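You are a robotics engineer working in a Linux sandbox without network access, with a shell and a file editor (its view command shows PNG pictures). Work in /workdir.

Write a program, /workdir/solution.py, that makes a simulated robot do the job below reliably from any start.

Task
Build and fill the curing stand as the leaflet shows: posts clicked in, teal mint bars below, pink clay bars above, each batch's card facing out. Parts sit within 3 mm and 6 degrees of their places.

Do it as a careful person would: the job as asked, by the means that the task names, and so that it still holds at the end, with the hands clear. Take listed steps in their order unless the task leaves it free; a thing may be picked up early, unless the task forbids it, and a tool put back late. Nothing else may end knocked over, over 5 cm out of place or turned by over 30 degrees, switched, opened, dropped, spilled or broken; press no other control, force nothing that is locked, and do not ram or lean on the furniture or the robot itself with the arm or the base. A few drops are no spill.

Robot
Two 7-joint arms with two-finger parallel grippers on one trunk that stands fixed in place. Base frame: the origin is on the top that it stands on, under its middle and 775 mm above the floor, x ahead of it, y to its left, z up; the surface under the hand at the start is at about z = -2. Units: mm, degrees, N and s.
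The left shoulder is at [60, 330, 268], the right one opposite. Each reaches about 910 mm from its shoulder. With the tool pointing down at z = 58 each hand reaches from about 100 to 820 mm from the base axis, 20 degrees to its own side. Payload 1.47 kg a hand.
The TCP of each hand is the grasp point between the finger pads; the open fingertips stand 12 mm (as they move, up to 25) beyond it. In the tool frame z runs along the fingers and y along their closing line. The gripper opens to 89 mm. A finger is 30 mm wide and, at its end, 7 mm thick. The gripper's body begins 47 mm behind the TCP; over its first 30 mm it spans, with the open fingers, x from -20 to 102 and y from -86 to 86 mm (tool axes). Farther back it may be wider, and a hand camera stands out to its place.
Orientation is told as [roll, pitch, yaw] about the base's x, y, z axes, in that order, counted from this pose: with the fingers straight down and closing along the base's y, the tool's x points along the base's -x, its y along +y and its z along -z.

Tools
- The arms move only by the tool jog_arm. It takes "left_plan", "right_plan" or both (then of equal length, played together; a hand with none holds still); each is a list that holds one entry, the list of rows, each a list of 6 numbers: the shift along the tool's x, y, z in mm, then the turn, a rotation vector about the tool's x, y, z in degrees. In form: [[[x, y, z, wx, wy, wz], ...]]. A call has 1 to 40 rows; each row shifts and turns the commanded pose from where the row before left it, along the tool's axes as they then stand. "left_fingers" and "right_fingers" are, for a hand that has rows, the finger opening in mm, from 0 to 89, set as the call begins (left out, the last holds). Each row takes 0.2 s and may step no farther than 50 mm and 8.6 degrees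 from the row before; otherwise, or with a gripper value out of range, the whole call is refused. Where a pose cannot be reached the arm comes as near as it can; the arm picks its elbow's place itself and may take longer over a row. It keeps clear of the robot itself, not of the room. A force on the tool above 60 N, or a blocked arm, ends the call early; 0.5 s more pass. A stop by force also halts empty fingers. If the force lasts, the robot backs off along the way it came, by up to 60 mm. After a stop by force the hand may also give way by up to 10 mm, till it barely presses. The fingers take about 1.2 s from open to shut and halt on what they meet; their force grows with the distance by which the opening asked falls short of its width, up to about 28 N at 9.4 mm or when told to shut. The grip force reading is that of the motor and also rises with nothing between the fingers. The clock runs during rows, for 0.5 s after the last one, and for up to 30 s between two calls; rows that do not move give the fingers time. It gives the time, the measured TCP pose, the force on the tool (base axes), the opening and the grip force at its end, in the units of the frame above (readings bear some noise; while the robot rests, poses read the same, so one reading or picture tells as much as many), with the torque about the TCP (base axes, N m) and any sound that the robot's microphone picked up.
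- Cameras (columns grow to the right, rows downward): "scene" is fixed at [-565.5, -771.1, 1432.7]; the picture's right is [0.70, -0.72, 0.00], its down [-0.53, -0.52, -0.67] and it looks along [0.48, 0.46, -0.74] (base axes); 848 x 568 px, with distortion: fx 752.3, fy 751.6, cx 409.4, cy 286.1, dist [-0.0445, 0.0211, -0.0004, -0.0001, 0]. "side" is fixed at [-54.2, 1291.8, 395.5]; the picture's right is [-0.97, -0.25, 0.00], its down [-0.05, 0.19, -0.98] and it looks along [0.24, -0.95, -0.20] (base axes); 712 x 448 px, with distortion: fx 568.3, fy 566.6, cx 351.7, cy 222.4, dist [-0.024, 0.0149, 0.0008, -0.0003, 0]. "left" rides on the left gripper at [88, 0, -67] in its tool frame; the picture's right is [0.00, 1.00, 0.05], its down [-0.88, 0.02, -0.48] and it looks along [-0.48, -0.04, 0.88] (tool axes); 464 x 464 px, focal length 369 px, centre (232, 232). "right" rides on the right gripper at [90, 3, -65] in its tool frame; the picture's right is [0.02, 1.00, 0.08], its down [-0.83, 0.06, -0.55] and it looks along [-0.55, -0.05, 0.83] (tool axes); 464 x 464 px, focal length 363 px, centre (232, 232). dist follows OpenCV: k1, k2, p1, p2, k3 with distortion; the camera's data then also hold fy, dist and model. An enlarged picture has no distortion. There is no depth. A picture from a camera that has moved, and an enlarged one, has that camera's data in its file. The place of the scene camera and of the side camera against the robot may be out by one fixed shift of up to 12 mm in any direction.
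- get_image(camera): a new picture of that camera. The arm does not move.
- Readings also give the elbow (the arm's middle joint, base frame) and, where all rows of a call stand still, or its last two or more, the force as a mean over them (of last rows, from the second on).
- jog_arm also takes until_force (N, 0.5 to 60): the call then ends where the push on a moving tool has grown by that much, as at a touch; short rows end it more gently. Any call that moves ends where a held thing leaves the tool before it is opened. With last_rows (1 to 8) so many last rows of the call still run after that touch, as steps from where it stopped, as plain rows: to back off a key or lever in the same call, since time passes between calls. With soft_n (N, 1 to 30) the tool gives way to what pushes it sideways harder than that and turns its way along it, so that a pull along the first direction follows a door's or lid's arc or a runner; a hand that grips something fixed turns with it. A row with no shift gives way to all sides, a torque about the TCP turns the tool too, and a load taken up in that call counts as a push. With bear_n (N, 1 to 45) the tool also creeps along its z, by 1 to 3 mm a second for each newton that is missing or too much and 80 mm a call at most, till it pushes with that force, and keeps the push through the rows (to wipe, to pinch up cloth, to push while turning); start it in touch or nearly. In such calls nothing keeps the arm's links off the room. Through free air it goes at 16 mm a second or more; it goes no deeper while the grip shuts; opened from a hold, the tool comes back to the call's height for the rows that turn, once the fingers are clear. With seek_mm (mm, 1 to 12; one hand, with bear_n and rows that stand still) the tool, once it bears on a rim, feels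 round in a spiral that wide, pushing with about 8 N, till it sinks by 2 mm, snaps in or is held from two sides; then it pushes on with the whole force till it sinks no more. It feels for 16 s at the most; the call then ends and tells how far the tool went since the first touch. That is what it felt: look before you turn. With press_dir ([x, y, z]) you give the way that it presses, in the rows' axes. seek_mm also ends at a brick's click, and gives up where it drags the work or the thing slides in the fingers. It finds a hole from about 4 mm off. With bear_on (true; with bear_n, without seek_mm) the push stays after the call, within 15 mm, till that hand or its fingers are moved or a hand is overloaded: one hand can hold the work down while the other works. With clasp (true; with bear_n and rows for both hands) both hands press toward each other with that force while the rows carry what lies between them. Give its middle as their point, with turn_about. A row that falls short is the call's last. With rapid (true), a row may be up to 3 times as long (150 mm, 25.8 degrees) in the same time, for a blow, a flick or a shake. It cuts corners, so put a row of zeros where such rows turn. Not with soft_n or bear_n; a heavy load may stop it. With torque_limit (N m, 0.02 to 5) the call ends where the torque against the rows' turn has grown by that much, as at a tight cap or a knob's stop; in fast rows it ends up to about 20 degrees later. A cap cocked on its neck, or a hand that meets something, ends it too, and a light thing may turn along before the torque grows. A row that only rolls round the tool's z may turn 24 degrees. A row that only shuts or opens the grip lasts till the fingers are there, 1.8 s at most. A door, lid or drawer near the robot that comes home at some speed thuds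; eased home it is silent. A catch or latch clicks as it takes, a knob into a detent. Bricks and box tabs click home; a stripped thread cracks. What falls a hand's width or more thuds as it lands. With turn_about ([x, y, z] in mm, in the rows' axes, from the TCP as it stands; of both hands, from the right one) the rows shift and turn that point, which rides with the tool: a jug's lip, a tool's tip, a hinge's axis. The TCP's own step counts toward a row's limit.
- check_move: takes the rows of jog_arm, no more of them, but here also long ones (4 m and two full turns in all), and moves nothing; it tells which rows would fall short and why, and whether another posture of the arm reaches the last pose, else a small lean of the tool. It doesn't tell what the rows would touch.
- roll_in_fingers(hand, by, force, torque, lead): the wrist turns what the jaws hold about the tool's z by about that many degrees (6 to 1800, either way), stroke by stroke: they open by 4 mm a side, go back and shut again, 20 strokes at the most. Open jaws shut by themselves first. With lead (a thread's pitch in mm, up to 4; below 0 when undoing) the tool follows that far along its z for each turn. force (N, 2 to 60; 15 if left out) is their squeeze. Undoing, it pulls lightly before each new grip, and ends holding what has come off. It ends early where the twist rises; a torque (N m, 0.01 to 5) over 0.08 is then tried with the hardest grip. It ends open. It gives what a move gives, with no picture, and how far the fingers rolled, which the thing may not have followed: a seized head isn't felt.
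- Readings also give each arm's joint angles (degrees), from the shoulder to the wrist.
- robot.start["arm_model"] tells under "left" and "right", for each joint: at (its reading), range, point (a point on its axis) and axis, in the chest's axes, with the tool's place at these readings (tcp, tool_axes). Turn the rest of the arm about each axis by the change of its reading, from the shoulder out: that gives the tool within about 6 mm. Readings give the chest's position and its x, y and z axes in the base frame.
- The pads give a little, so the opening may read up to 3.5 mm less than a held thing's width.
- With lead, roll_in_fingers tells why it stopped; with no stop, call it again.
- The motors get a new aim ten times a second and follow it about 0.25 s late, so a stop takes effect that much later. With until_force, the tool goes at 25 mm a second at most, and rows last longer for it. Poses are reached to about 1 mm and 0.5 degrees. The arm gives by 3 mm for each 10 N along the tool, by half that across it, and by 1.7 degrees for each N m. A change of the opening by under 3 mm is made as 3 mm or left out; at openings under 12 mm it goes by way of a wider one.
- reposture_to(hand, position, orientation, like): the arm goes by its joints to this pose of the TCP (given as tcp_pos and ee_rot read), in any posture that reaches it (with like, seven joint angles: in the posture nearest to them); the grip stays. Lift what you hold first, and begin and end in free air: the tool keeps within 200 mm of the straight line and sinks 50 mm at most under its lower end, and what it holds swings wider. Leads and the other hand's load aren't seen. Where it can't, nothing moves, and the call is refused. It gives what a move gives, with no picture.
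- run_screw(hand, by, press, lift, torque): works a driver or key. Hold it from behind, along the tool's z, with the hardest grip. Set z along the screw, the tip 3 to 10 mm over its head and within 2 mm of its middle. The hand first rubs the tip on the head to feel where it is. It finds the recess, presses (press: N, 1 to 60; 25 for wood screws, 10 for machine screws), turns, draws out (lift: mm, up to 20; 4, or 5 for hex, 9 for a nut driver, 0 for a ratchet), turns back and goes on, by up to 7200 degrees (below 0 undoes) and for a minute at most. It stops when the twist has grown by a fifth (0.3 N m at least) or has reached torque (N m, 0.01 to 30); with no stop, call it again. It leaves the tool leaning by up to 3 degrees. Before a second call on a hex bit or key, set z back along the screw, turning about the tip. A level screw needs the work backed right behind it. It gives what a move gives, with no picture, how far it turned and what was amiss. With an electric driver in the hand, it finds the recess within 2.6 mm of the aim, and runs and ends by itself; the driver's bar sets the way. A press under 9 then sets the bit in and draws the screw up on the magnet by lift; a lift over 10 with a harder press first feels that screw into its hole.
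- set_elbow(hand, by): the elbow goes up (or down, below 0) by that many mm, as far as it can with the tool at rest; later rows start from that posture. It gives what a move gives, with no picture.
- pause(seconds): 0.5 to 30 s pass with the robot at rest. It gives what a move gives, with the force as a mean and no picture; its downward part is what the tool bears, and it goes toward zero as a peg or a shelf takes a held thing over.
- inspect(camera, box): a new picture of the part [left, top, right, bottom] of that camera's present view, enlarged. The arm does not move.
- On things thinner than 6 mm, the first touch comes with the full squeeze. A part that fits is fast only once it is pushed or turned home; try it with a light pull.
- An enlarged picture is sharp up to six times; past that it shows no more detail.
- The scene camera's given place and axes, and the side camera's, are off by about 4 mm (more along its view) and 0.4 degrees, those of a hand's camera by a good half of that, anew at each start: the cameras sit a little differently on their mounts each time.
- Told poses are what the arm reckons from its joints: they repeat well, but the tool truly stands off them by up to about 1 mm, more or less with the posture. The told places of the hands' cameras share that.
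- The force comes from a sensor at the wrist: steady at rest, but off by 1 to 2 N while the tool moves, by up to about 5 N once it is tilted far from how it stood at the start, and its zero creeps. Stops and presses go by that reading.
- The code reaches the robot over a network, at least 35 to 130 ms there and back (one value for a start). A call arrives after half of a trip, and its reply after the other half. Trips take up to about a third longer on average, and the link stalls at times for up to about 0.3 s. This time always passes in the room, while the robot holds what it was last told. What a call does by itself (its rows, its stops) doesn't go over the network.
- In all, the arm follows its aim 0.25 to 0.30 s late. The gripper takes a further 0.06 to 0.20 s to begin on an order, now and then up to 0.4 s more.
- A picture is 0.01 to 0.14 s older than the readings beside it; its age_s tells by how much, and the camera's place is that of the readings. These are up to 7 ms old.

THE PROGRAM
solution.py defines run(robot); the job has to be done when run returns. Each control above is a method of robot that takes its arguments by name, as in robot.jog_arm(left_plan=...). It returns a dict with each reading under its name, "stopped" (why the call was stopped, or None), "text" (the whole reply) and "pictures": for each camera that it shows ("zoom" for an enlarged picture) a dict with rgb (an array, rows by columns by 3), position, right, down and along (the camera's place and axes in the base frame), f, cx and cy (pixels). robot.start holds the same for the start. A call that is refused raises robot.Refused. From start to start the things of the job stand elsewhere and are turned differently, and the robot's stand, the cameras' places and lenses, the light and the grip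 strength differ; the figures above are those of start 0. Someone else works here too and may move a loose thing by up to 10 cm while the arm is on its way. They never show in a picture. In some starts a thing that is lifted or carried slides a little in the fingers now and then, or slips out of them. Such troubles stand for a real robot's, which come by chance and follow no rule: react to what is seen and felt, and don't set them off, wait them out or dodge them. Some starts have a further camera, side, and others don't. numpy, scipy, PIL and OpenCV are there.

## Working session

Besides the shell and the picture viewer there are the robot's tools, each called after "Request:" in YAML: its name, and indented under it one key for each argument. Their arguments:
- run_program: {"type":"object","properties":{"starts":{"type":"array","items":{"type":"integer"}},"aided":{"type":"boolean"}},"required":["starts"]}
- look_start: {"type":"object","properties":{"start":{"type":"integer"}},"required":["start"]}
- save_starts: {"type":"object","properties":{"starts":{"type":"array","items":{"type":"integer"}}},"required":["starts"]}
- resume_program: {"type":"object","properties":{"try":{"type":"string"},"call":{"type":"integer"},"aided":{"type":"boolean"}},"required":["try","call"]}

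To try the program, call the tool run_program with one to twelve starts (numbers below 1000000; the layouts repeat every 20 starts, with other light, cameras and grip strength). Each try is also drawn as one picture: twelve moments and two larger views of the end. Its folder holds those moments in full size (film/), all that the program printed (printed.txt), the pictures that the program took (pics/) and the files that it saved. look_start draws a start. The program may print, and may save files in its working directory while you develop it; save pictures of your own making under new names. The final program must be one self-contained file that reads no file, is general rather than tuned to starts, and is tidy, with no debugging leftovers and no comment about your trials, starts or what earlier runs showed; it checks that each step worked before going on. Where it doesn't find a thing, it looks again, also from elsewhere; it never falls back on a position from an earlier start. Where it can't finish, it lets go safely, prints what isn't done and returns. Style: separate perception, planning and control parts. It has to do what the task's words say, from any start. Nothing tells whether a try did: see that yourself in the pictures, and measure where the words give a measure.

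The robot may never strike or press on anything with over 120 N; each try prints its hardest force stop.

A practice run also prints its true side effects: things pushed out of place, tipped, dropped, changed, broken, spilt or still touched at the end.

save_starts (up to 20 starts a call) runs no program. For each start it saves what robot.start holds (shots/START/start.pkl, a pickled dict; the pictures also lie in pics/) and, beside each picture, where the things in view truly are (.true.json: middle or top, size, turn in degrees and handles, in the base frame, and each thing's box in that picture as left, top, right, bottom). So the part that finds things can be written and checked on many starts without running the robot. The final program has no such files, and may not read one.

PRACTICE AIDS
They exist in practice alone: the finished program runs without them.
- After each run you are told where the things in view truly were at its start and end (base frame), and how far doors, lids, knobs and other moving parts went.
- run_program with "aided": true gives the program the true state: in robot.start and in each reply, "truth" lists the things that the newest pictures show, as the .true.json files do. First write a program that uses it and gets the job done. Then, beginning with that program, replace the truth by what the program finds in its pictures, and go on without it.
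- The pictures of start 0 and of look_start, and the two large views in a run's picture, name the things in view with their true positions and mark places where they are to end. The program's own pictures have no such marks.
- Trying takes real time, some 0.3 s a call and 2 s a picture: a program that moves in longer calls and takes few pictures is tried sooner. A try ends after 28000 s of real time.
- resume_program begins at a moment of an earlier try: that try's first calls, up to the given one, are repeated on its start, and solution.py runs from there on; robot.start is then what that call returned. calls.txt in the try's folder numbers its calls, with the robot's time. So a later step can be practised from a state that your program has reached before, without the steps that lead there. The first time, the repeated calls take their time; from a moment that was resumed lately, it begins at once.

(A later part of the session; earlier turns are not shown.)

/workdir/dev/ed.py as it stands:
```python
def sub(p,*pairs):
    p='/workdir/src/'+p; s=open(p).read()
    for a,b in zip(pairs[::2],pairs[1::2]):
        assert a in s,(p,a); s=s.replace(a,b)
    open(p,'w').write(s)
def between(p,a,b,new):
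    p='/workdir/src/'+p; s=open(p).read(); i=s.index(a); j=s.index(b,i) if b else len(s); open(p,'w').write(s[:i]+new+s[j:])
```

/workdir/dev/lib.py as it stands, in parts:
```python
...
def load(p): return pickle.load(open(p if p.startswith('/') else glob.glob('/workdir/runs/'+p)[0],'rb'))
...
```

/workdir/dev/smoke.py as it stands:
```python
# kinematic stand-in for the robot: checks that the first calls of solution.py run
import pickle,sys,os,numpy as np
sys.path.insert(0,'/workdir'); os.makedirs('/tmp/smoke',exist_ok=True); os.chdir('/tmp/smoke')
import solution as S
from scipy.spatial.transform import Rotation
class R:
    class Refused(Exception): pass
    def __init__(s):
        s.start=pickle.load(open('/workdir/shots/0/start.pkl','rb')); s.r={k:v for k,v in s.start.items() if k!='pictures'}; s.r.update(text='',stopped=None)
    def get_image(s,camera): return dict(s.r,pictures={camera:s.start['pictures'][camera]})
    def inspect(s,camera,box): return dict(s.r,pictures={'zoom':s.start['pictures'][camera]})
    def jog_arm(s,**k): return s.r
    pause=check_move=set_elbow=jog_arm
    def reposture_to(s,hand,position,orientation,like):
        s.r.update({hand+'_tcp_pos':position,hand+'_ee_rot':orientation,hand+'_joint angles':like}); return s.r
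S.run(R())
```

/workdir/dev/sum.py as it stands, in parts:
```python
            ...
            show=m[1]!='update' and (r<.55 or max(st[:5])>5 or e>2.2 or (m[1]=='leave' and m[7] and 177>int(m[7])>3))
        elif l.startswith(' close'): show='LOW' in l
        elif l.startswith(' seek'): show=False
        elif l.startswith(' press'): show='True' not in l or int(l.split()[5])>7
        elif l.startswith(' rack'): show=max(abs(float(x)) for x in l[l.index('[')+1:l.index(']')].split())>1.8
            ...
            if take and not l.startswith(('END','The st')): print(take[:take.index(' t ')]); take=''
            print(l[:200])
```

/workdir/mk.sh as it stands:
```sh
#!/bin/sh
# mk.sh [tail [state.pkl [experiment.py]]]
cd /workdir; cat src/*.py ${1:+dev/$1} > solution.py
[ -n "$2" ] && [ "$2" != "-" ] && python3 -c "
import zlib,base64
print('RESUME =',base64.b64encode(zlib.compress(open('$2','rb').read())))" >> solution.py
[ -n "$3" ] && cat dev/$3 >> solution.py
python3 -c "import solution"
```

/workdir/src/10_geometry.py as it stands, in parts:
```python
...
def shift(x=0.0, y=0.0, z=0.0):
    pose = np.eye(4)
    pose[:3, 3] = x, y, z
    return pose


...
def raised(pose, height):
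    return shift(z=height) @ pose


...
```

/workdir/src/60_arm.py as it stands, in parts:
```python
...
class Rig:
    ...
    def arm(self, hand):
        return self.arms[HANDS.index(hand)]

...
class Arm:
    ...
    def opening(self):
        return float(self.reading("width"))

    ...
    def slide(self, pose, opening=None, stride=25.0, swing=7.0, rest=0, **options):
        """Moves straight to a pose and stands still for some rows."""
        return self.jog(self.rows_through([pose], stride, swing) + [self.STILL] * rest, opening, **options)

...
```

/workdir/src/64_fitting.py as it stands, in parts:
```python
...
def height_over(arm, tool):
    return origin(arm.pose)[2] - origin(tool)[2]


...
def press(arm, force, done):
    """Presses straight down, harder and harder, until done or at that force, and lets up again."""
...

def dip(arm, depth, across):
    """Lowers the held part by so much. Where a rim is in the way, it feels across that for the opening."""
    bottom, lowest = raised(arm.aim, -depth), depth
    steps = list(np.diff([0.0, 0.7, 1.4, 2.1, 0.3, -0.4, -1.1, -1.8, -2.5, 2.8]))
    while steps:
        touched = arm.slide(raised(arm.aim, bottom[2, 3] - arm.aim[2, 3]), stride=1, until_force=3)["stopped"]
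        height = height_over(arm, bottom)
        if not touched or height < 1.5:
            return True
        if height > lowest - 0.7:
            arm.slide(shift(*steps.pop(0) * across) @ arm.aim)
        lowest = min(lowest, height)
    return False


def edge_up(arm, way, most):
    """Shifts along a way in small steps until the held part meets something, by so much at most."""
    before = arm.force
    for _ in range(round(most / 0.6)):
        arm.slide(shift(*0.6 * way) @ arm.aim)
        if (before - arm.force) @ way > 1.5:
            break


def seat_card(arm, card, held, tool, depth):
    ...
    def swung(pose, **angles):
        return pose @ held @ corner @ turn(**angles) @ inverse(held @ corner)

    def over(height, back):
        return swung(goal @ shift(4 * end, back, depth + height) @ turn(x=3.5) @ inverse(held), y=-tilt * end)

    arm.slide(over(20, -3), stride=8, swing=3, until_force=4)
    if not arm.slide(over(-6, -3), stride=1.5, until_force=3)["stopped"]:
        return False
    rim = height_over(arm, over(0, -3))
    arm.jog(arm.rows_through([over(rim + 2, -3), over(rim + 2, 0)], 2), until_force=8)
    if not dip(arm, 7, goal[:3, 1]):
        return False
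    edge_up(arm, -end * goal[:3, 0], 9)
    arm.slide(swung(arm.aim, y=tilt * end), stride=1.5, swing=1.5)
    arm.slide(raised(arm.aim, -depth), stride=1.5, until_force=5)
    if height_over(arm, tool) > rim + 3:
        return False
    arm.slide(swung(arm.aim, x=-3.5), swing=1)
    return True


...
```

```bash
cd /workdir && python3 - <<'EOF'
import pickle,numpy as np
np.set_printoptions(precision=1,suppress=True)
L=pickle.load(open('/workdir/runs/023_start14/log.pkl','rb'))
for c,n,k,r in L:
    if (634<=c<=662 or 551<=c<=566) and n=='jog_arm':
        print(c,np.array(k['left_plan'][0]).sum(0),np.array(r['left_tcp_pos']),np.array(r['left_ee_rot']),np.array(r['left_force']),[(x['centre'],x['tilt']) for x in r.get('truth') or [] if x['name']=='clay card'], 'S' if r['stopped'] else '')
EOF
```

```text
551 [-5.7 -6.9 21.5 -3.2  8.6 -0.3] [352.9 139.  199.8] [  3.2   8.4 -91.1] [-0.1 -0.4  0.1] [([354.0, 143.0, 167.0], 9)] 
552 [-3.9 -1.5 25.7 -0.   0.   0. ] [353.  138.4 181.6] [  3.2   8.4 -91.1] [-0.8  0.1  0.9] [([355.0, 143.0, 149.0], 9)] S
553 [ 0.3  3.1 -1.8 -0.   0.   0. ] [355.5 138.7 184. ] [  3.2   8.3 -91. ] [-0.5 -0.3  0.1] [([357.0, 143.0, 152.0], 9)] 
554 [-1.  -0.4  6.9  0.   0.   0. ] [355.4 138.9 176.5] [  3.3   8.3 -91. ] [-0.2  0.   0.3] [([357.0, 143.0, 144.0], 9)] 
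555 [-0.6 -0.  -0.1  0.   0.   0. ] [355.4 138.8 176.5] [  3.3   8.3 -91. ] [-0.1 -0.1  0.1] [([357.0, 143.0, 144.0], 9)] 
556 [-0.6 -0.  -0.1  0.   0.   0. ] [355.7 137.8 176.4] [  3.2   8.3 -91.1] [-0.7 -0.1  0.1] [([358.0, 142.0, 144.0], 9)] 
557 [-0.6 -0.  -0.1  0.   0.   0. ] [355.8 137.9 176.4] [  3.2   8.3 -91.1] [-0.6  0.   0.2] [([358.0, 142.0, 144.0], 9)] 
558 [-0.6 -0.  -0.1  0.   0.   0. ] [355.3 136.6 176.6] [  3.3   8.4 -91. ] [0.3 0.5 0.1] [([357.0, 141.0, 144.0], 9)] 
559 [-0.6 -0.  -0.1  0.   0.   0. ] [355.7 135.6 176.6] [  3.2   8.3 -91.1] [-0.8  0.   0. ] [([357.0, 140.0, 144.0], 9)] 
560 [-0.6 -0.  -0.1  0.   0.   0. ] [355.7 135.8 176.5] [  3.2   8.3 -91.1] [-0.7 -0.1  0. ] [([357.0, 140.0, 144.0], 9)] 
561 [-0.6 -0.  -0.1  0.   0.   0. ] [355.9 134.8 176.4] [  3.2   8.4 -91.1] [-0.5  0.4  0.1] [([358.0, 139.0, 144.0], 9)] 
562 [-0.6 -0.  -0.1  0.   0.   0. ] [355.4 134.6 176.4] [  3.3   8.4 -91. ] [-1.   3.   1.8] [([357.0, 139.0, 144.0], 9)] 
563 [ 8.2  0.   4.7 -0.  -9.   0. ] [355.7 142.4 172.4] [  3.2  -0.2 -91.3] [ 0.4 -0.3 -0.1] [([357.0, 142.0, 140.0], 3)] 
564 [ 0.1 -0.6  9.8  0.   0.   0. ] [356.2 142.4 168.2] [  3.1  -0.1 -91.3] [-0.3 -0.2  0.6] [([358.0, 142.0, 135.0], 3)] S
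565 [ 0.   3.2  0.   3.5 -0.  -0. ] [359.  142.8 168.2] [ -0.1  -0.2 -91.3] [-0.7 -0.1  0. ] [([359.0, 143.0, 135.0], 0)] 
566 [0. 0. 0. 0. 0. 0.] [358.9 141.9 168.2] [ -0.1  -0.2 -91.3] [-0.4 -0.3 -0.1] [([359.0, 142.0, 135.0], 1)] 
634 [-5.8 -6.3 23.1 -3.6  8.9 -0.3] [354.3 137.3 196.7] [  3.2   7.9 -91. ] [-0.4 -0.1  0.1] [([356.0, 143.0, 165.0], 9)] 
635 [-3.7 -1.4 25.7  0.   0.   0. ] [354.4 137.1 181.2] [  3.1   8.3 -91. ] [-0.4 -0.4  0.8] [([356.0, 142.0, 150.0], 10)] S
636 [ 0.3  3.1 -1.8  0.   0.   0. ] [356.8 137.4 183.1] [  3.1   8.4 -91. ] [-0.3 -0.1  0.1] [([359.0, 143.0, 152.0], 10)] 
637 [-1.  -0.4  6.9  0.   0.   0. ] [357.1 137.1 181.2] [  3.1   8.4 -91. ] [-0.5 -0.2  0.9] [([359.0, 142.0, 149.0], 10)] S
638 [-0.7 -0.3  4.9  0.   0.   0. ] [357.2 137.  181.2] [  3.1   8.4 -91. ] [-0.7 -0.3  0.9] [([359.0, 142.0, 149.0], 10)] S
639 [-0.   0.7  0.   0.   0.   0. ] [357.2 137.  181.2] [  3.1   8.4 -91. ] [-0.6 -0.2  0.7] [([359.0, 142.0, 149.0], 10)] 
640 [-0.7 -0.3  4.9  0.   0.   0. ] [357.4 136.8 181.2] [  3.1   8.4 -91. ] [-0.5 -0.2  0.8] [([359.0, 142.0, 149.0], 10)] S
641 [-0.   0.7  0.   0.   0.   0. ] [358.4 137.3 181.1] [  3.1   8.3 -91. ] [-0.7 -0.3  0.5] [([360.0, 142.0, 150.0], 10)] 
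642 [-0.7 -0.3  4.9  0.   0.   0. ] [358.5 137.2 181.1] [  3.1   8.4 -91. ] [-0.6 -0.1  1. ] [([360.0, 142.0, 150.0], 10)] S
643 [-0.   0.7  0.   0.   0.   0. ] [358.5 137.2 181.1] [  3.1   8.4 -91. ] [-0.9  0.   0.8] [([360.0, 142.0, 150.0], 10)] 
644 [-0.7 -0.3  4.8  0.   0.   0. ] [358.8 137.2 181.2] [  3.2   8.4 -91. ] [-0.3 -0.2  0.6] [([360.0, 142.0, 150.0], 10)] S
645 [ 0.  -1.8 -0.1  0.   0.   0. ] [357.2 137.5 181.2] [  3.2   8.4 -91. ] [-0.7 -0.4  0.5] [([359.0, 143.0, 149.0], 10)] 
646 [-0.7 -0.3  4.9  0.   0.   0. ] [357.5 137.6 181.2] [  3.1   8.4 -91. ] [-0.7 -0.2  1. ] [([359.0, 143.0, 149.0], 10)] S
647 [ 0.  -0.7 -0.   0.   0.   0. ] [356.3 137.3 180.8] [  3.1   8.4 -91. ] [-0.4 -0.4  0.5] [([358.0, 143.0, 149.0], 10)] 
648 [-0.7 -0.3  4.9  0.   0.   0. ] [356.3 137.4 175.7] [  3.1   8.4 -91. ] [-0.5 -0.3  0.2] [([358.0, 143.0, 144.0], 10)] 
649 [-0.6 -0.  -0.1  0.   0.   0. ] [356.3 137.3 175.9] [  3.2   8.4 -91. ] [-0.7 -0.5  0.3] [([358.0, 143.0, 144.0], 10)] 
650 [-0.6 -0.  -0.1  0.   0.   0. ] [356.7 136.3 175.9] [  3.2   8.4 -91. ] [-0.5 -0.3  0.3] [([358.0, 141.0, 144.0], 10)] 
651 [-0.6 -0.  -0.1  0.   0.   0. ] [356.7 136.5 175.8] [  3.2   8.4 -91. ] [-0.3 -0.2  0.3] [([358.0, 142.0, 144.0], 10)] 
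652 [-0.6 -0.  -0.1  0.   0.   0. ] [355.8 135.2 175.8] [  3.2   8.4 -91. ] [-0.6 -0.3  0.4] [([358.0, 140.0, 144.0], 10)] 
653 [-0.6 -0.  -0.1  0.   0.   0. ] [356.2 134.3 175.8] [  3.2   8.4 -91. ] [-0.4 -0.5  0.2] [([358.0, 139.0, 144.0], 10)] 
654 [-0.6 -0.  -0.1  0.   0.   0. ] [356.1 134.4 175.8] [  3.2   8.4 -91. ] [-0.4 -0.3  0. ] [([358.0, 139.0, 144.0], 10)] 
655 [-0.6 -0.  -0.1  0.   0.   0. ] [356.3 133.4 175.7] [  3.1   8.4 -91. ] [-0.2  0.5  0.5] [([358.0, 139.0, 144.0], 10)] 
656 [-0.6 -0.  -0.1  0.   0.   0. ] [356.3 133.4 175.7] [  3.2   8.4 -91. ] [-0.2  0.8  0.4] [([358.0, 139.0, 144.0], 10)] 
657 [-0.6 -0.  -0.1  0.   0.   0. ] [356.  133.1 175.8] [  3.3   8.6 -90.9] [0.9 2.4 0.9] [([358.0, 138.0, 144.0], 10)] 
658 [ 8.   0.   4.5  0.  -9.   0.1] [356.4 140.9 172. ] [  3.2  -0.5 -91.3] [ 0.   1.  -0.2] [([358.0, 141.0, 140.0], 3)] 
659 [ 0.1 -0.5  9.8  0.   0.   0. ] [356.8 141.  170.4] [  3.2  -0.7 -91.4] [-0.4  0.3  0. ] [([358.0, 141.0, 138.0], 3)] S
660 [-0.   3.1  0.   3.5  0.  -0. ] [359.6 140.9 170.8] [ -0.2  -0.8 -91.4] [-0.2  2.6  0.2] [([359.0, 141.0, 139.0], 0)] 
661 [0. 0. 0. 0. 0. 0.] [359.8 140.4 171. ] [ -0.2  -0.7 -91.3] [-0.8  0.   0.3] [([358.0, 142.0, 135.0], 3)] 
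662 [ -0.3  -0.  -20.    0.    0.    0. ] [359.5 140.8 190.8] [ -0.2  -0.7 -91.4] [-0.2 -0.2  0.1] [([359.0, 142.0, 135.0], 1)] 
```

```bash
cd /workdir && python3 - <<'EOF'
exec(open('dev/ed.py').read())
sub('64_fitting.py','''def dip(arm, depth, across):
    """Lowers the held part by so much. Where a rim is in the way, it feels across that for the opening."""
    bottom, lowest = raised(arm.aim, -depth), depth
    steps = list(np.diff([0.0, 0.7, 1.4, 2.1, 0.3, -0.4, -1.1, -1.8, -2.5, 2.8]))''','''def dip(arm, above, depth, across):
    """Lowers the held part from above a rim to a depth below it. If it meets the rim, it feels across for the opening."""
    bottom, lowest = raised(arm.aim, -above - depth), depth
    steps = list(np.diff([0.0, -0.8, -1.5, 0.8, 1.5, 2.2, -2.2, -2.9, 2.9, 0.0]))''',
'dip(arm, 7, goal[:3, 1])','dip(arm, 2, 5, goal[:3, 1])',
'''    """Shifts along a way in small steps until the held part meets something, by so much at most."""''',
'''    """Shifts along a way in small steps, by so much at most, until the held part just meets something."""''',
'''        if (before - arm.force) @ way > 1.5:
            break''','''        if (before - arm.force) @ way > 1.5:
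            arm.slide(shift(*-0.7 * way) @ arm.aim)
            break''',
'''    if height_over(arm, tool) > rim + 3:
        return False
    arm.slide(swung(arm.aim, x=-3.5), swing=1)
    return True''','''    press(arm, 5, lambda: height_over(arm, tool) < rim + 1.5)
    arm.slide(swung(arm.aim, x=-3.5), swing=1)
    return height_over(arm, tool) < rim + 3.5''')
EOF
cat src/33_search.py src/31_colours.py
```

```text
# ======================================================================================
# Perception: searching for things
# ======================================================================================

class Volume:
    """A grid of points in a cuboid, each with the mean of what the views say about it."""
    SPACING = np.array([3.0, 3.0, 4.0])

    def __init__(self, views, opinion, area):
        self.frame = area.pose @ shift(*-area.size / 2) @ np.diag([*self.SPACING, 1])
        self.to_cells = np.linalg.inv(self.frame)
        counts = (area.size / self.SPACING).astype(int) + 1
        sums = np.zeros((*counts[::-1], 2), np.float32)
        for view in views:
            weight = view.clear * view.cover([area.grown(8)])
            picture = np.dstack([cv2.GaussianBlur(opinion(view.colours), (0, 0), 1.0) * weight, weight])
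            matrix = view.matrix @ self.frame
            for level, layer in enumerate(sums if weight.any() else []):
                plane = np.c_[matrix[:, :2], matrix[:, 2] * level + matrix[:, 3]]
                layer += cv2.warpPerspective(picture, plane, counts[:2], flags=cv2.INTER_LINEAR | cv2.WARP_INVERSE_MAP)
        self.seen = sums[..., 1].T
        self.values = sums[..., 0].T / np.maximum(self.seen, 1)

    def at(self, points):
        cells = np.rint(apply(self.to_cells, points)).astype(int)
        inside = ((cells >= 0) & (cells < self.values.shape)).all(-1)
        return inside * self.values[tuple(np.moveaxis(cells * inside[..., None], -1, 0))]

    @cached_property
    def filled(self):
        return apply(self.frame, np.argwhere(self.values > 0.3))

    def empty(self, boxes):
        """No guess will start from inside these cuboids."""
        for box in boxes:
            self.filled = self.filled[box.distance(self.filled) > 0]

    def guesses(self, shape, turns, floor=None):
        """Poses at which the shape fills the volume and stands out, best first. With a floor, it rests on that."""
        inside, outside = shape.probes
        found = []
        for turned in turns:
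            within, around = apply(turned, inside), apply(turned, outside)
            spots = np.concatenate([self.filled - probe for probe in within[[0, -1]]])
            if floor is None:
                spots = spots[::1 + len(spots) // 800]
            else:
                height = floor - shape.underside(turned)
                spots = spots[abs(spots[:, 2] - height) <= self.SPACING[2] / 2] * [1, 1, 0] + height * EZ
            for every in (len(within) // 4, 1):
                fill = self.at(spots[:, None] + within[every // 2::every]).mean(1)
                spots, fill = spots[fill > 0.35], fill[fill > 0.35]
            scores = fill - 0.6 * self.at(spots[:, None] + around).mean(1)
            while len(scores) and scores.max() > 0.55:
                best = spots[scores.argmax()]
                found.append((scores.max(), shift(*best) @ turned))
                apart = np.linalg.norm(spots - best, axis=1) > 18
                spots, scores = spots[apart], scores[apart]
        poses = []
        for _, pose in sorted(found, key=lambda entry: -entry[0]):
            if all(np.linalg.norm(origin(pose) - origin(other)) > 16 for other in poses):
                poses.append(pose)
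        return poses

    def score(self, thing):
        within, around = (self.at(apply(thing.pose, probes)).mean() for probes in thing.shape.probes)
        return within - 0.6 * around


def overlap(boxes, others):
    """How deep two sets of cuboids reach into each other; below zero they are apart."""
    return -Obstacles(others).gaps(np.eye(4), boxes)[0]


LIKELY, SURE = 0.8, 1.0
ANY_TURNS = np.array([turn(*vector) for vector in Rotation.random(1600, random_state=0).as_rotvec(degrees=True)])


def search(kind, views, area, floor, scene, most):
    """Up to so many things of a kind in the area, standing on the floor or, with no floor, lying anyhow."""
    solids = scene.screens()
    volume = Volume(views, lambda colours: colours.evidence(kind.colour), area)
    volume.empty(solids)
    if floor is None:
        spreads, groups = (LOOSE,), np.array_split(ANY_TURNS, 8)
    else:
        spreads = kind.shape.RESTING, LOOSE
        groups = [[turn(z=yaw) @ stance for yaw in yaws] for stance, yaws in kind.shape.STANCES]
    rated = []
    for turns in groups:
        poses = [pose for pose in volume.guesses(kind.shape, turns, floor) if overlap(kind.at(pose).boxes, solids) < 9]
        for pose, turned in itertools.product(poses[:2 * most + 1], kind.shape.LOOKALIKES):
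            near = [view for view in views if view.shows(apply(pose, kind.shape.probes[0])).mean() > 0.3]
            rating, thing = best_fit(kind.at(pose @ turned), near, solids, spreads)
            if scene.bears(thing):
                rated.append((rating + 0.4 * volume.score(thing) - 0.3 / max(len(near), 1) ** 2, thing))
        if len(best_apart(rated, solids, SURE)) >= most:
            break
    return best_apart(rated, solids, LIKELY)[:most]


def best_apart(rated, solids, least):
    """The things that are rated well enough, best first, without those that reach into a better one."""
    found = []
    for rating, thing in sorted(rated, key=lambda entry: -entry[0]):
        if rating > least and overlap(thing.boxes, solids + [box for other in found for box in other.boxes]) < 4:
            found.append(thing)
    return found


def read_card(card, views, screens):
    """The batch that a card is printed for, and its pose with the print toward -y."""
    faces = []
    for pose in (card.pose, card.pose @ turn(z=180)):
        points = apply(pose, lattice(np.arange(-24, 25, 3), [-1], np.arange(18, 36, 3)) * card.shape.scale)
        total, redness = 1.0, 0.0
        for view in views:
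            facing = max(unit(origin(pose) - view.eye) @ pose[:3, 1] - 0.15, 0)
            weights = facing * view.shows(points) * ~hidden(view.eye, points, screens)
            redness += weights @ view.sample(view.colours.red, view.project(points))
            total += weights.sum()
        faces.append((redness / total, pose))
    redness, pose = max(faces, key=lambda face: abs(face[0]))
    return ("clay" if redness > 0 else "mint") if abs(redness) > 0.1 else None, pose


def find_base(views):
    """The rough place and scale of the base on the top that the robot stands on, or None."""
    volume = Volume(views, lambda colours: colours.evidence("wood"), Box.spanning(np.eye(4), (50, -750, 0), (900, 750, 9)))
    solid = ndimage.uniform_filter(volume.values[:, :, 1], 35)
    cells = np.argwhere(solid > max(solid.max() - 0.25, 0.3))[::2]
    spots = apply(volume.frame, np.c_[cells, np.full(len(cells), 2.2)])
    best, base = 0.8, None
    for size in np.arange(0.78, 1.2, 0.04) if len(spots) else []:
        shape = Base(np.array([size, size, 1]))
        for yaw in range(-180, 0, 3):
            within, around = (volume.at(spots[:, None] + apply(turn(z=yaw), probes)).mean(1) for probes in shape.probes)
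            scores = within - 0.6 * around
            if scores.max() > best:
                best, base = scores.max(), Thing("base", shape, "wood", level_pose(spots[scores.argmax()], yaw))
    return base


def find_table(views, ground):
    """The table top as a slab, square to the frame on it under the base."""
    half = np.array([900.0, 750.0, 0.0])
    bare = Volume(views, lambda colours: colours.table, Box(ground, 2 * half))
    light = Volume(views, lambda colours: colours.light, Box(ground, 2 * half))
    unseen = bare.seen[:, :, 0] < 0.9
    xs, ys = (np.arange(count) * 3.0 - start for count, start in zip(unseen.shape, half))

    def edge(places, share, least):
        beyond = places[(places > least) & (share.filled(0) < 0.4)]
        return beyond.min(initial=places.max())

    shares = np.ma.array(bare.values[:, :, 0], mask=unseen)
    across = shares[:, abs(ys + 50) < 280].mean(1)
    left, right = -edge(-xs, across, 450), edge(xs, across, 450)
    inner = (xs > left) & (xs < right)
    profile = np.ma.median(np.ma.array(light.values[:, :, 0], mask=unseen)[inner & (abs(xs) > 330)], axis=0).filled(9)
    rise = ndimage.gaussian_filter1d(np.minimum(profile, 0.6), 1.5, order=1)
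    rise = rise * (ys > 250)
    back = ys[np.argmax(rise > 0.4 * rise.max())]
    return Box.spanning(ground, (left, -edge(-ys, shares[inner].mean(0), 350), -40), (right, back, 0))


def find_leaflet(views, ground):
    """Cuboids around the leaflet, which leans back behind the base."""
    paper = Volume(views, lambda colours: colours.white, Box.spanning(ground, (-450, 20, 0), (450, 330, 240)))
    xs, lines = np.arange(-420.0, 421.0, 3.0), []
    for yaw, back in itertools.product(range(-12, 13), range(70, 260, 3)):
        frame = ground @ shift(y=back) @ turn(z=yaw)
        behind, before = (paper.at(apply(frame, lattice(xs, [y], [0]))) for y in (4, -4))
        lines.append(((behind - before).sum(), frame))
    foot = max(lines, key=lambda line: line[0])[1]
    sheets = []
    for lean in range(8, 39):
        white = paper.at(apply(foot @ turn(x=-lean), lattice(xs, [0], range(20, 220, 8)))).reshape(len(xs), -1).mean(1)
        sheets.append(((np.diff(white) ** 2).sum(), lean, white))
    _, lean, white = max(sheets, key=lambda sheet: sheet[0])
    labels, _ = ndimage.label(ndimage.binary_closing(white > 0.55, np.ones(31)))
    if not labels.any():
        return []
    left, right = xs[labels == np.bincount(labels[labels > 0]).argmax()][[0, -1]]
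    return [Box.spanning(foot @ turn(x=-lean), (left - 5, -2, 0), (right + 5, 110, 0.78 * (right - left)))]


def find_clutter(views, area, known):
    """Cuboids around whatever stands in the area besides the known things."""
    volume = Volume(views, lambda colours: cv2.morphologyEx(colours.table, cv2.MORPH_OPEN, np.ones((7, 7))), area)
    solid = (volume.seen > 1.9) & (volume.values * volume.seen < 0.6)
    columns = solid[:, :, 8:14].all(2)
    cells = np.argwhere(columns)
    for level in (5, 40):
        points = apply(volume.frame, np.c_[cells, np.full(len(cells), level)])
        columns[tuple(cells.T)] &= Obstacles(known).distances(points).min(1) > 14
    labels, count = ndimage.label(ndimage.binary_opening(columns, np.ones((6, 6))))
    boxes = []
    for label in range(1, count + 1):
        cells = np.argwhere(labels == label)
        levels = 8 + np.cumprod(solid[labels == label][:, 8:].mean(0) > 0.15).sum()
        low, high = np.r_[cells.min(0) - 3, 0] * volume.SPACING, np.r_[cells.max(0) + 3, levels + 2] * volume.SPACING
        boxes.append(Box.spanning(area.pose @ shift(*-area.size / 2), low, high))
    return boxes


def ramp(values, zero, one):
    return np.clip((values - zero) / (one - zero), 0, 1).astype(np.float32)


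class Colours:
    """How well each pixel fits each material, once the grey table has set the white balance."""

    def __init__(self, rgb, clear):
        logs = np.log(cv2.GaussianBlur(rgb.astype(np.float32), (0, 0), 0.8) + 6)
        tint, light = -np.diff(logs, axis=2), logs.mean(2)
        used = clear[::4, ::4] > 0
        tints, lights, cast = tint[::4, ::4][used], light[::4, ::4][used], np.zeros(2)
        for radius in (0.3, 0.15, 0.1):
            apart = np.linalg.norm(tints - cast, axis=1)
            grey = apart <= max(radius, np.percentile(apart, 2))
            cast = np.median(tints[grey], 0)
        self.red, self.yellow = np.moveaxis(tint - cast, 2, 0)
        self.light = light - float(min(np.percentile(lights[grey], 30), np.log(105)))
        self.chroma = np.hypot(self.red, self.yellow)

    @cached_property
    def table(self):
        return ramp(self.chroma, 0.17, 0.09) * ramp(self.light, 0.75, 0.5)

    @cached_property
    def white(self):
        return ramp(self.chroma, 0.27, 0.17) * ramp(self.light, 0.45, 0.7)

    @cached_property
    def mint(self):
        return np.maximum(ramp(self.red, -0.06, -0.22), 0.6 * self.white)

    @cached_property
    def clay(self):
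        pink = ramp(self.red, 0.07, 0.18) * ramp(self.yellow - 0.45 * self.red, 0.14, 0.06)
        return np.maximum(pink * ramp(self.light + 2 * self.chroma, 0.3, 0.6), 0.6 * self.white)

    @cached_property
    def wood(self):
        return ramp(self.chroma, 0.14, 0.26) * ramp(self.yellow - 0.8 * self.red, 0.0, 0.1) * ramp(self.red, 0.0, 0.08)

    @cached_property
    def brown(self):
        warm = ramp(self.red, 0.08, 0.18) * ramp(self.yellow - 0.3 * self.red, -0.02, 0.06)
        return warm * ramp(self.light + 1.5 * self.yellow, 0.85, 0.55)

    @cached_property
    def streak(self):
        """Thin pale lines, such as the edge of a card."""
        raised_light = cv2.morphologyEx(self.light, cv2.MORPH_TOPHAT, np.ones((9, 9)))
        return cv2.dilate(ramp(raised_light, 0.15, 0.4) * ramp(self.chroma, 0.4, 0.25), np.ones((2, 2)))

    def evidence(self, colour):
        """From 1 for that colour to -1 for bare table; other things, which may hide it, lie between."""
        fit = getattr(self, colour)
        return fit - (1 - fit) * (0.3 + 0.7 * self.table)
```

```bash
cd /workdir && ./mk.sh tail_log.py && python3 dev/smoke.py | tail -3; python3 - <<'EOF'
s=open('/workdir/dev/sum.py').read()
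s=s.replace("show='LOW' in l","show='LOW' in l and float(l.split()[-4])<0.5").replace("show='True' not in l or int(l.split()[5])>7","show=int(l.split()[5])>7").replace("print(l[:200])","""
            key=re.sub(r'[-\\d.]+','',l)
            if last[-12:].count(key)<2: print(l[:160].replace('; the commanded pose is now the measured one',''))
            last.append(key)""".lstrip())
open('/workdir/dev/sum.py','w').write(s)
EOF
python3 dev/sum.py 020_start14
```

```text
Not done: 6 x mint bar, 1 x mint card, 4 x post, 1 x upper shelf, 6 x clay bar, 1 x clay card.
END t 0.0 real 1 cpu 1
                                                                                                                                                                                                                                                                                                                                                                                                                                                                                                                                                                                                                                                                                                                                                                                                                                                                                                                                                                                                                                                                                                                                                                                                                                                                                                                                                                                                                                                                                                                                                                                                                                                                                                                                                                                                                                                                               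                                                                                                                                                                                                                                                                                                                                                                                                                                                                                                                                                                                                                                                                                                                                                                                                                                                                                                                                                                                                                                                                                                                                                                                                                                         
== 020_start14
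TAKE clay card left [ 407. -227. 3.] w2 slant 1 cost 4.1 call 490
 fit85 leave clay card 1 0.78 [ 0. -0.9 -0.3 -10.7 -0.2 0.1] err [ 1.2 -0.3 -0.8] tilt 7
 TROUBLE 519 there is no way to take the clay card
 searched 4 [358.4 142.7 37.5] False missing {'clay card': 1}
 searched 4 [358.4 142.7 37.5] True missing {'clay card': 1}
 searched 10 None False missing {'clay card': 1}
 searched 10 None True missing {'clay card': 1}
 TROUBLE 564 a clay card is nowhere to be seen
 searched 4 [358.4 142.7 37.5] False missing {'clay card': 1}
 searched 4 [358.4 142.7 37.5] True missing {'clay card': 1}
 searched 10 None False missing {'clay card': 1}
 searched 10 None True missing {'clay card': 1}
 TROUBLE 615 a clay card is nowhere to be seen
Not done: 1 x clay card.
TILTS [('upper shelf', 0), ('mint soap bar', 0), ('mint card', 0), ('clay soap bar', 0), ('clay card', 7), ('shelf post', 0)]
END t 1583.6 real 1398 cpu 104
```

Request:
run_program:
  starts: [20,21,24,25,28,29,33]
  aided: true

```text
start 20: the program ran to its end; ended at 945 s after 564 calls; force stops 0; side effects: none; picture: runs/024_start20/film.png
truly, at the start (base frame, mm): upper shelf middle [241.0, 34.0, 9.0], turned -95.0 degrees; mint soap bar middle [480.0, -347.0, 27.0], turned -5.0 degrees; mint soap bar middle [282.0, -261.0, 27.0], turned -161.0 degrees; mint soap bar middle [186.0, 389.0, 27.0], turned -25.0 degrees; mint soap bar middle [236.0, -287.0, 27.0], turned 170.0 degrees; mint soap bar middle [66.0, -215.0, 27.0], turned 153.0 degrees; mint soap bar middle [363.0, -201.0, 27.0], turned -158.0 degrees; mint card middle [418.0, 412.0, 24.0], turned -93.0 degrees; clay soap bar middle [204.0, 272.0, 27.0], turned -112.0 degrees; clay soap bar middle [347.0, 281.0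, 27.0], turned 88.0 degrees; clay soap bar middle [477.0, 421.0, 27.0], turned 7.0 degrees; clay soap bar middle [552.0, -190.0, 27.0], turned -82.0 degrees; clay soap bar middle [128.0, 204.0, 27.0], turned 163.0 degrees; clay soap bar middle [294.0, 235.0, 27.0], turned -155.0 degrees; clay card middle [381.0, -312.0, 24.0], turned -93.0 degrees; shelf post middle [456.0, 270.0, 64.0], turned -93.0 degrees
truly, at the end (base frame, mm): upper shelf middle [241.0, 34.0, 9.0], turned -95.0 degrees; mint soap bar middle [385.0, -48.0, 53.0], turned -93.0 degrees; mint soap bar middle [389.0, 30.0, 53.0], turned 88.0 degrees; mint soap bar middle [391.0, 71.0, 53.0], turned 87.0 degrees; mint soap bar middle [395.0, 149.0, 53.0], turned -93.0 degrees; mint soap bar middle [387.0, -9.0, 53.0], turned 87.0 degrees; mint soap bar middle [393.0, 110.0, 53.0], turned -93.0 degrees; mint card middle [344.0, 53.0, 38.0], turned -93.0 degrees; clay soap bar middle [204.0, 272.0, 27.0], turned -112.0 degrees; clay soap bar middle [347.0, 281.0, 27.0], turned 88.0 degrees; clay soap bar middle [477.0, 421.0, 27.0], turned 7.0 degrees; clay soap bar middle [552.0, -190.0, 27.0], turned -82.0 degrees; clay soap bar middle [128.0, 204.0, 27.0], turned 163.0 degrees; clay soap bar middle [294.0, 235.0, 27.0], turned -155.0 degrees; clay card middle [381.0, -312.0, 24.0], turned -93.0 degrees; shelf post middle [423.0, 184.0, 74.0], turned 40.0 degrees

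start 21: the program ran to its end; ended at 953 s after 566 calls; force stops 0; side effects: none; picture: runs/024_start21/film.png
truly, at the start (base frame, mm): upper shelf middle [123.0, 1.0, 3.0], turned -96.0 degrees; mint soap bar middle [186.0, 247.0, 21.0], turned -71.0 degrees; mint soap bar middle [213.0, -384.0, 21.0], turned 105.0 degrees; mint soap bar middle [369.0, 450.0, 21.0], turned 1.0 degrees; mint soap bar middle [217.0, 403.0, 21.0], turned -87.0 degrees; mint soap bar middle [330.0, 152.0, 21.0], turned 18.0 degrees; mint soap bar middle [401.0, -286.0, 21.0], turned -161.0 degrees; mint card middle [470.0, 444.0, 19.0], turned -92.0 degrees; clay soap bar middle [320.0, 33.0, 21.0], turned -17.0 degrees; clay soap bar middle [520.0, 540.0, 21.0], turned 49.0 degrees; clay soap bar middle [305.0, -374.0, 21.0], turned -30.0 degrees; clay soap bar middle [404.0, 261.0, 21.0], turned 76.0 degrees; clay soap bar middle [287.0, -50.0, 21.0], turned -36.0 degrees; clay soap bar middle [572.0, -246.0, 21.0], turned 48.0 degrees; clay card middle [440.0, -393.0, 19.0], turned -92.0 degrees; shelf post middle [507.0, 281.0, 60.0], turned -92.0 degrees
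truly, at the end (base frame, mm): upper shelf middle [437.0, 27.0, 125.0], turned -92.0 degrees; mint soap bar middle [443.0, -41.0, 49.0], turned -92.0 degrees; mint soap bar middle [445.0, 2.0, 49.0], turned -92.0 degrees; mint soap bar middle [448.0, 93.0, 49.0], turned 88.0 degrees; mint soap bar middle [446.0, 49.0, 49.0], turned 88.0 degrees; mint soap bar middle [449.0, 139.0, 49.0], turned -92.0 degrees; mint soap bar middle [440.0, -87.0, 49.0], turned 88.0 degrees; mint card middle [393.0, 27.0, 34.0], turned -92.0 degrees; clay soap bar middle [443.0, -41.0, 157.0], turned 88.0 degrees; clay soap bar middle [448.0, 94.0, 157.0], turned -92.0 degrees; clay soap bar middle [447.0, 50.0, 157.0], turned -92.0 degrees; clay soap bar middle [445.0, 3.0, 157.0], turned -92.0 degrees; clay soap bar middle [449.0, 139.0, 157.0], turned 88.0 degrees; clay soap bar middle [441.0, -86.0, 157.0], turned -92.0 degrees; clay card middle [393.0, 29.0, 141.0], turned -92.0 degrees; shelf post middle [420.0, 181.0, 71.0], turned 32.0 degrees

start 24: the program ran to its end; ended at 943 s after 576 calls; force stops 0; side effects: none; picture: runs/024_start24/film.png
truly, at the start (base frame, mm): upper shelf middle [220.0, 89.0, 9.0], turned -71.0 degrees; mint soap bar middle [302.0, 381.0, 25.0], turned -36.0 degrees; mint soap bar middle [323.0, 490.0, 25.0], turned 91.0 degrees; mint soap bar middle [379.0, 428.0, 25.0], turned 2.0 degrees; mint soap bar middle [441.0, -45.0, 25.0], turned 83.0 degrees; mint soap bar middle [399.0, -335.0, 25.0], turned -58.0 degrees; mint soap bar middle [105.0, -189.0, 25.0], turned -7.0 degrees; mint card middle [439.0, 529.0, 23.0], turned -94.0 degrees; clay soap bar middle [568.0, 582.0, 25.0], turned -87.0 degrees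; clay soap bar middle [237.0, 380.0, 25.0], turned -174.0 degrees; clay soap bar middle [243.0, -145.0, 25.0], turned -151.0 degrees; clay soap bar middle [507.0, -162.0, 25.0], turned 167.0 degrees; clay soap bar middle [325.0, -119.0, 25.0], turned 75.0 degrees; clay soap bar middle [547.0, 432.0, 25.0], turned 5.0 degrees; clay card middle [380.0, -226.0, 23.0], turned -94.0 degrees; shelf post middle [469.0, 383.0, 61.0], turned -94.0 degrees
truly, at the end (base frame, mm): upper shelf middle [394.0, 152.0, 120.0], turned -94.0 degrees; mint soap bar middle [399.0, 133.0, 51.0], turned -94.0 degrees; mint soap bar middle [407.0, 247.0, 51.0], turned 85.0 degrees; mint soap bar middle [402.0, 172.0, 51.0], turned 85.0 degrees; mint soap bar middle [396.0, 95.0, 51.0], turned 86.0 degrees; mint soap bar middle [393.0, 58.0, 51.0], turned 86.0 degrees; mint soap bar middle [405.0, 209.0, 51.0], turned -95.0 degrees; mint card middle [357.0, 156.0, 37.0], turned -94.0 degrees; clay soap bar middle [400.0, 132.0, 149.0], turned -94.0 degrees; clay soap bar middle [397.0, 96.0, 149.0], turned 86.0 degrees; clay soap bar middle [405.0, 208.0, 149.0], turned -94.0 degrees; clay soap bar middle [393.0, 57.0, 149.0], turned -94.0 degrees; clay soap bar middle [403.0, 171.0, 149.0], turned 85.0 degrees; clay soap bar middle [408.0, 247.0, 149.0], turned 85.0 degrees; clay card middle [357.0, 155.0, 134.0], turned -94.0 degrees; shelf post middle [364.0, 25.0, 70.0], turned 107.0 degrees

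start 25: the program ran to its end; ended at 913 s after 558 calls; force stops 0; side effects: none; picture: runs/024_start25/film.png
truly, at the start (base frame, mm): upper shelf middle [272.0, 179.0, 9.0], turned -96.0 degrees; mint soap bar middle [156.0, 190.0, 25.0], turned 141.0 degrees; mint soap bar middle [561.0, 589.0, 25.0], turned 13.0 degrees; mint soap bar middle [264.0, -59.0, 25.0], turned -109.0 degrees; mint soap bar middle [384.0, 437.0, 25.0], turned 138.0 degrees; mint soap bar middle [361.0, -120.0, 25.0], turned 89.0 degrees; mint soap bar middle [101.0, -28.0, 25.0], turned -54.0 degrees; mint card middle [440.0, 574.0, 23.0], turned -92.0 degrees; clay soap bar middle [193.0, 386.0, 25.0], turned 73.0 degrees; clay soap bar middle [340.0, 683.0, 25.0], turned -58.0 degrees; clay soap bar middle [356.0, 555.0, 25.0], turned -116.0 degrees; clay soap bar middle [318.0, -243.0, 25.0], turned -114.0 degrees; clay soap bar middle [122.0, -106.0, 25.0], turned 23.0 degrees; clay soap bar middle [211.0, -289.0, 25.0], turned 157.0 degrees; clay card middle [408.0, -192.0, 23.0], turned -92.0 degrees; shelf post middle [477.0, 425.0, 58.0], turned -92.0 degrees
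truly, at the end (base frame, mm): upper shelf middle [408.0, 192.0, 114.0], turned -92.0 degrees; mint soap bar middle [414.0, 170.0, 49.0], turned 88.0 degrees; mint soap bar middle [414.0, 212.0, 49.0], turned -92.0 degrees; mint soap bar middle [412.0, 131.0, 49.0], turned 87.0 degrees; mint soap bar middle [418.0, 293.0, 49.0], turned -92.0 degrees; mint soap bar middle [409.0, 90.0, 49.0], turned -92.0 degrees; mint soap bar middle [417.0, 252.0, 49.0], turned -92.0 degrees; mint card middle [367.0, 193.0, 36.0], turned -92.0 degrees; clay soap bar middle [412.0, 131.0, 141.0], turned 88.0 degrees; clay soap bar middle [416.0, 212.0, 141.0], turned 87.0 degrees; clay soap bar middle [418.0, 252.0, 141.0], turned -93.0 degrees; clay soap bar middle [410.0, 90.0, 141.0], turned 88.0 degrees; clay soap bar middle [419.0, 294.0, 141.0], turned 88.0 degrees; clay soap bar middle [415.0, 171.0, 141.0], turned 88.0 degrees; clay card middle [368.0, 194.0, 128.0], turned -92.0 degrees; shelf post middle [448.0, 328.0, 67.0], turned 73.0 degrees

start 28: the program ran to its end; ended at 930 s after 558 calls; force stops 0; side effects: none; picture: runs/024_start28/film.png
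truly, at the start (base frame, mm): upper shelf middle [259.0, 40.0, 1.0], turned 111.0 degrees; mint soap bar middle [236.0, 344.0, 17.0], turned -108.0 degrees; mint soap bar middle [432.0, 517.0, 17.0], turned -177.0 degrees; mint soap bar middle [258.0, -413.0, 17.0], turned 119.0 degrees; mint soap bar middle [498.0, 222.0, 17.0], turned 71.0 degrees; mint soap bar middle [272.0, 259.0, 17.0], turned -50.0 degrees; mint soap bar middle [650.0, 331.0, 17.0], turned -105.0 degrees; mint card middle [456.0, 428.0, 15.0], turned -90.0 degrees; clay soap bar middle [199.0, -285.0, 17.0], turned -3.0 degrees; clay soap bar middle [406.0, -298.0, 17.0], turned 135.0 degrees; clay soap bar middle [310.0, -222.0, 17.0], turned -13.0 degrees; clay soap bar middle [402.0, 369.0, 17.0], turned -145.0 degrees; clay soap bar middle [569.0, -370.0, 17.0], turned -127.0 degrees; clay soap bar middle [456.0, -231.0, 17.0], turned -10.0 degrees; clay card middle [461.0, -393.0, 15.0], turned -90.0 degrees; shelf post middle [502.0, 293.0, 53.0], turned -73.0 degrees
truly, at the end (base frame, mm): upper shelf middle [440.0, 18.0, 114.0], turned -90.0 degrees; mint soap bar middle [449.0, -98.0, 43.0], turned 91.0 degrees; mint soap bar middle [447.0, 132.0, 43.0], turned 90.0 degrees; mint soap bar middle [450.0, -51.0, 43.0], turned 91.0 degrees; mint soap bar middle [450.0, -6.0, 43.0], turned -90.0 degrees; mint soap bar middle [448.0, 86.0, 43.0], turned 90.0 degrees; mint soap bar middle [448.0, 41.0, 43.0], turned 91.0 degrees; mint card middle [396.0, 17.0, 29.0], turned -90.0 degrees; clay soap bar middle [449.0, 42.0, 143.0], turned 90.0 degrees; clay soap bar middle [449.0, -97.0, 143.0], turned -90.0 degrees; clay soap bar middle [448.0, 87.0, 143.0], turned 90.0 degrees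; clay soap bar middle [447.0, 133.0, 143.0], turned 90.0 degrees; clay soap bar middle [450.0, -51.0, 143.0], turned -89.0 degrees; clay soap bar middle [449.0, -5.0, 143.0], turned -90.0 degrees; clay card middle [396.0, 18.0, 128.0], turned -90.0 degrees; shelf post middle [479.0, 174.0, 63.0], turned -105.0 degrees

start 29: the program ran to its end; ended at 927 s after 547 calls; force stops 0; side effects: none; picture: runs/024_start29/film.png
truly, at the start (base frame, mm): upper shelf middle [210.0, -151.0, 4.0], turned 81.0 degrees; mint soap bar middle [417.0, -14.0, 22.0], turned 1.0 degrees; mint soap bar middle [450.0, 396.0, 22.0], turned 141.0 degrees; mint soap bar middle [154.0, -457.0, 22.0], turned 104.0 degrees; mint soap bar middle [622.0, -296.0, 22.0], turned -1.0 degrees; mint soap bar middle [152.0, 195.0, 22.0], turned 44.0 degrees; mint soap bar middle [409.0, 87.0, 22.0], turned 105.0 degrees; mint card middle [491.0, 300.0, 19.0], turned -85.0 degrees; clay soap bar middle [426.0, -672.0, 22.0], turned -102.0 degrees; clay soap bar middle [469.0, -512.0, 22.0], turned -144.0 degrees; clay soap bar middle [455.0, -418.0, 22.0], turned -55.0 degrees; clay soap bar middle [353.0, -208.0, 22.0], turned 25.0 degrees; clay soap bar middle [673.0, -432.0, 22.0], turned -171.0 degrees; clay soap bar middle [267.0, 202.0, 22.0], turned 79.0 degrees; clay card middle [563.0, -556.0, 19.0], turned -85.0 degrees; shelf post middle [553.0, 139.0, 60.0], turned -85.0 degrees
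truly, at the end (base frame, mm): upper shelf middle [509.0, -128.0, 124.0], turned -85.0 degrees; mint soap bar middle [526.0, -243.0, 49.0], turned 95.0 degrees; mint soap bar middle [507.0, -14.0, 49.0], turned -85.0 degrees; mint soap bar middle [511.0, -59.0, 49.0], turned 95.0 degrees; mint soap bar middle [515.0, -106.0, 49.0], turned 95.0 degrees; mint soap bar middle [519.0, -152.0, 49.0], turned 95.0 degrees; mint soap bar middle [523.0, -197.0, 49.0], turned -85.0 degrees; mint card middle [464.0, -133.0, 34.0], turned -85.0 degrees; clay soap bar middle [519.0, -150.0, 154.0], turned 95.0 degrees; clay soap bar middle [523.0, -197.0, 154.0], turned -85.0 degrees; clay soap bar middle [526.0, -242.0, 154.0], turned -85.0 degrees; clay soap bar middle [516.0, -104.0, 154.0], turned 95.0 degrees; clay soap bar middle [507.0, -14.0, 154.0], turned 95.0 degrees; clay soap bar middle [511.0, -58.0, 154.0], turned -85.0 degrees; clay card middle [464.0, -132.0, 139.0], turned -85.0 degrees; shelf post middle [535.0, 31.0, 70.0], turned -136.0 degrees

start 33: the program ran to its end; ended at 947 s after 585 calls; force stops 0; side effects: none; picture: runs/024_start33/film.png
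truly, at the start (base frame, mm): upper shelf middle [377.0, -203.0, 7.0], turned -40.0 degrees; mint soap bar middle [72.0, -146.0, 26.0], turned -133.0 degrees; mint soap bar middle [541.0, -357.0, 26.0], turned 174.0 degrees; mint soap bar middle [104.0, 73.0, 26.0], turned 91.0 degrees; mint soap bar middle [221.0, -24.0, 26.0], turned -103.0 degrees; mint soap bar middle [349.0, -489.0, 26.0], turned 167.0 degrees; mint soap bar middle [163.0, 110.0, 26.0], turned -110.0 degrees; mint card middle [201.0, 272.0, 23.0], turned -47.0 degrees; clay soap bar middle [313.0, -387.0, 26.0], turned -48.0 degrees; clay soap bar middle [45.0, 154.0, 26.0], turned -175.0 degrees; clay soap bar middle [651.0, -274.0, 26.0], turned 74.0 degrees; clay soap bar middle [672.0, -408.0, 26.0], turned 72.0 degrees; clay soap bar middle [737.0, -128.0, 26.0], turned -155.0 degrees; clay soap bar middle [327.0, 412.0, 26.0], turned 1.0 degrees; clay card middle [729.0, -290.0, 23.0], turned -47.0 degrees; shelf post middle [340.0, 197.0, 66.0], turned -47.0 degrees
truly, at the end (base frame, mm): upper shelf middle [452.0, -22.0, 134.0], turned -47.0 degrees; mint soap bar middle [501.0, -64.0, 55.0], turned 133.0 degrees; mint soap bar middle [473.0, -33.0, 55.0], turned -47.0 degrees; mint soap bar middle [530.0, -95.0, 55.0], turned 133.0 degrees; mint soap bar middle [384.0, 61.0, 55.0], turned 133.0 degrees; mint soap bar middle [414.0, 30.0, 55.0], turned -47.0 degrees; mint soap bar middle [443.0, -2.0, 55.0], turned 133.0 degrees; mint card middle [421.0, -50.0, 39.0], turned -47.0 degrees; clay soap bar middle [414.0, 29.0, 167.0], turned -47.0 degrees; clay soap bar middle [472.0, -32.0, 167.0], turned 133.0 degrees; clay soap bar middle [502.0, -64.0, 167.0], turned 133.0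 degrees; clay soap bar middle [443.0, -1.0, 167.0], turned -47.0 degrees; clay soap bar middle [530.0, -95.0, 167.0], turned -47.0 degrees; clay soap bar middle [385.0, 60.0, 167.0], turned -47.0 degrees; clay card middle [421.0, -51.0, 151.0], turned -47.0 degrees; shelf post middle [379.0, 109.0, 78.0], turned -43.0 degrees
```

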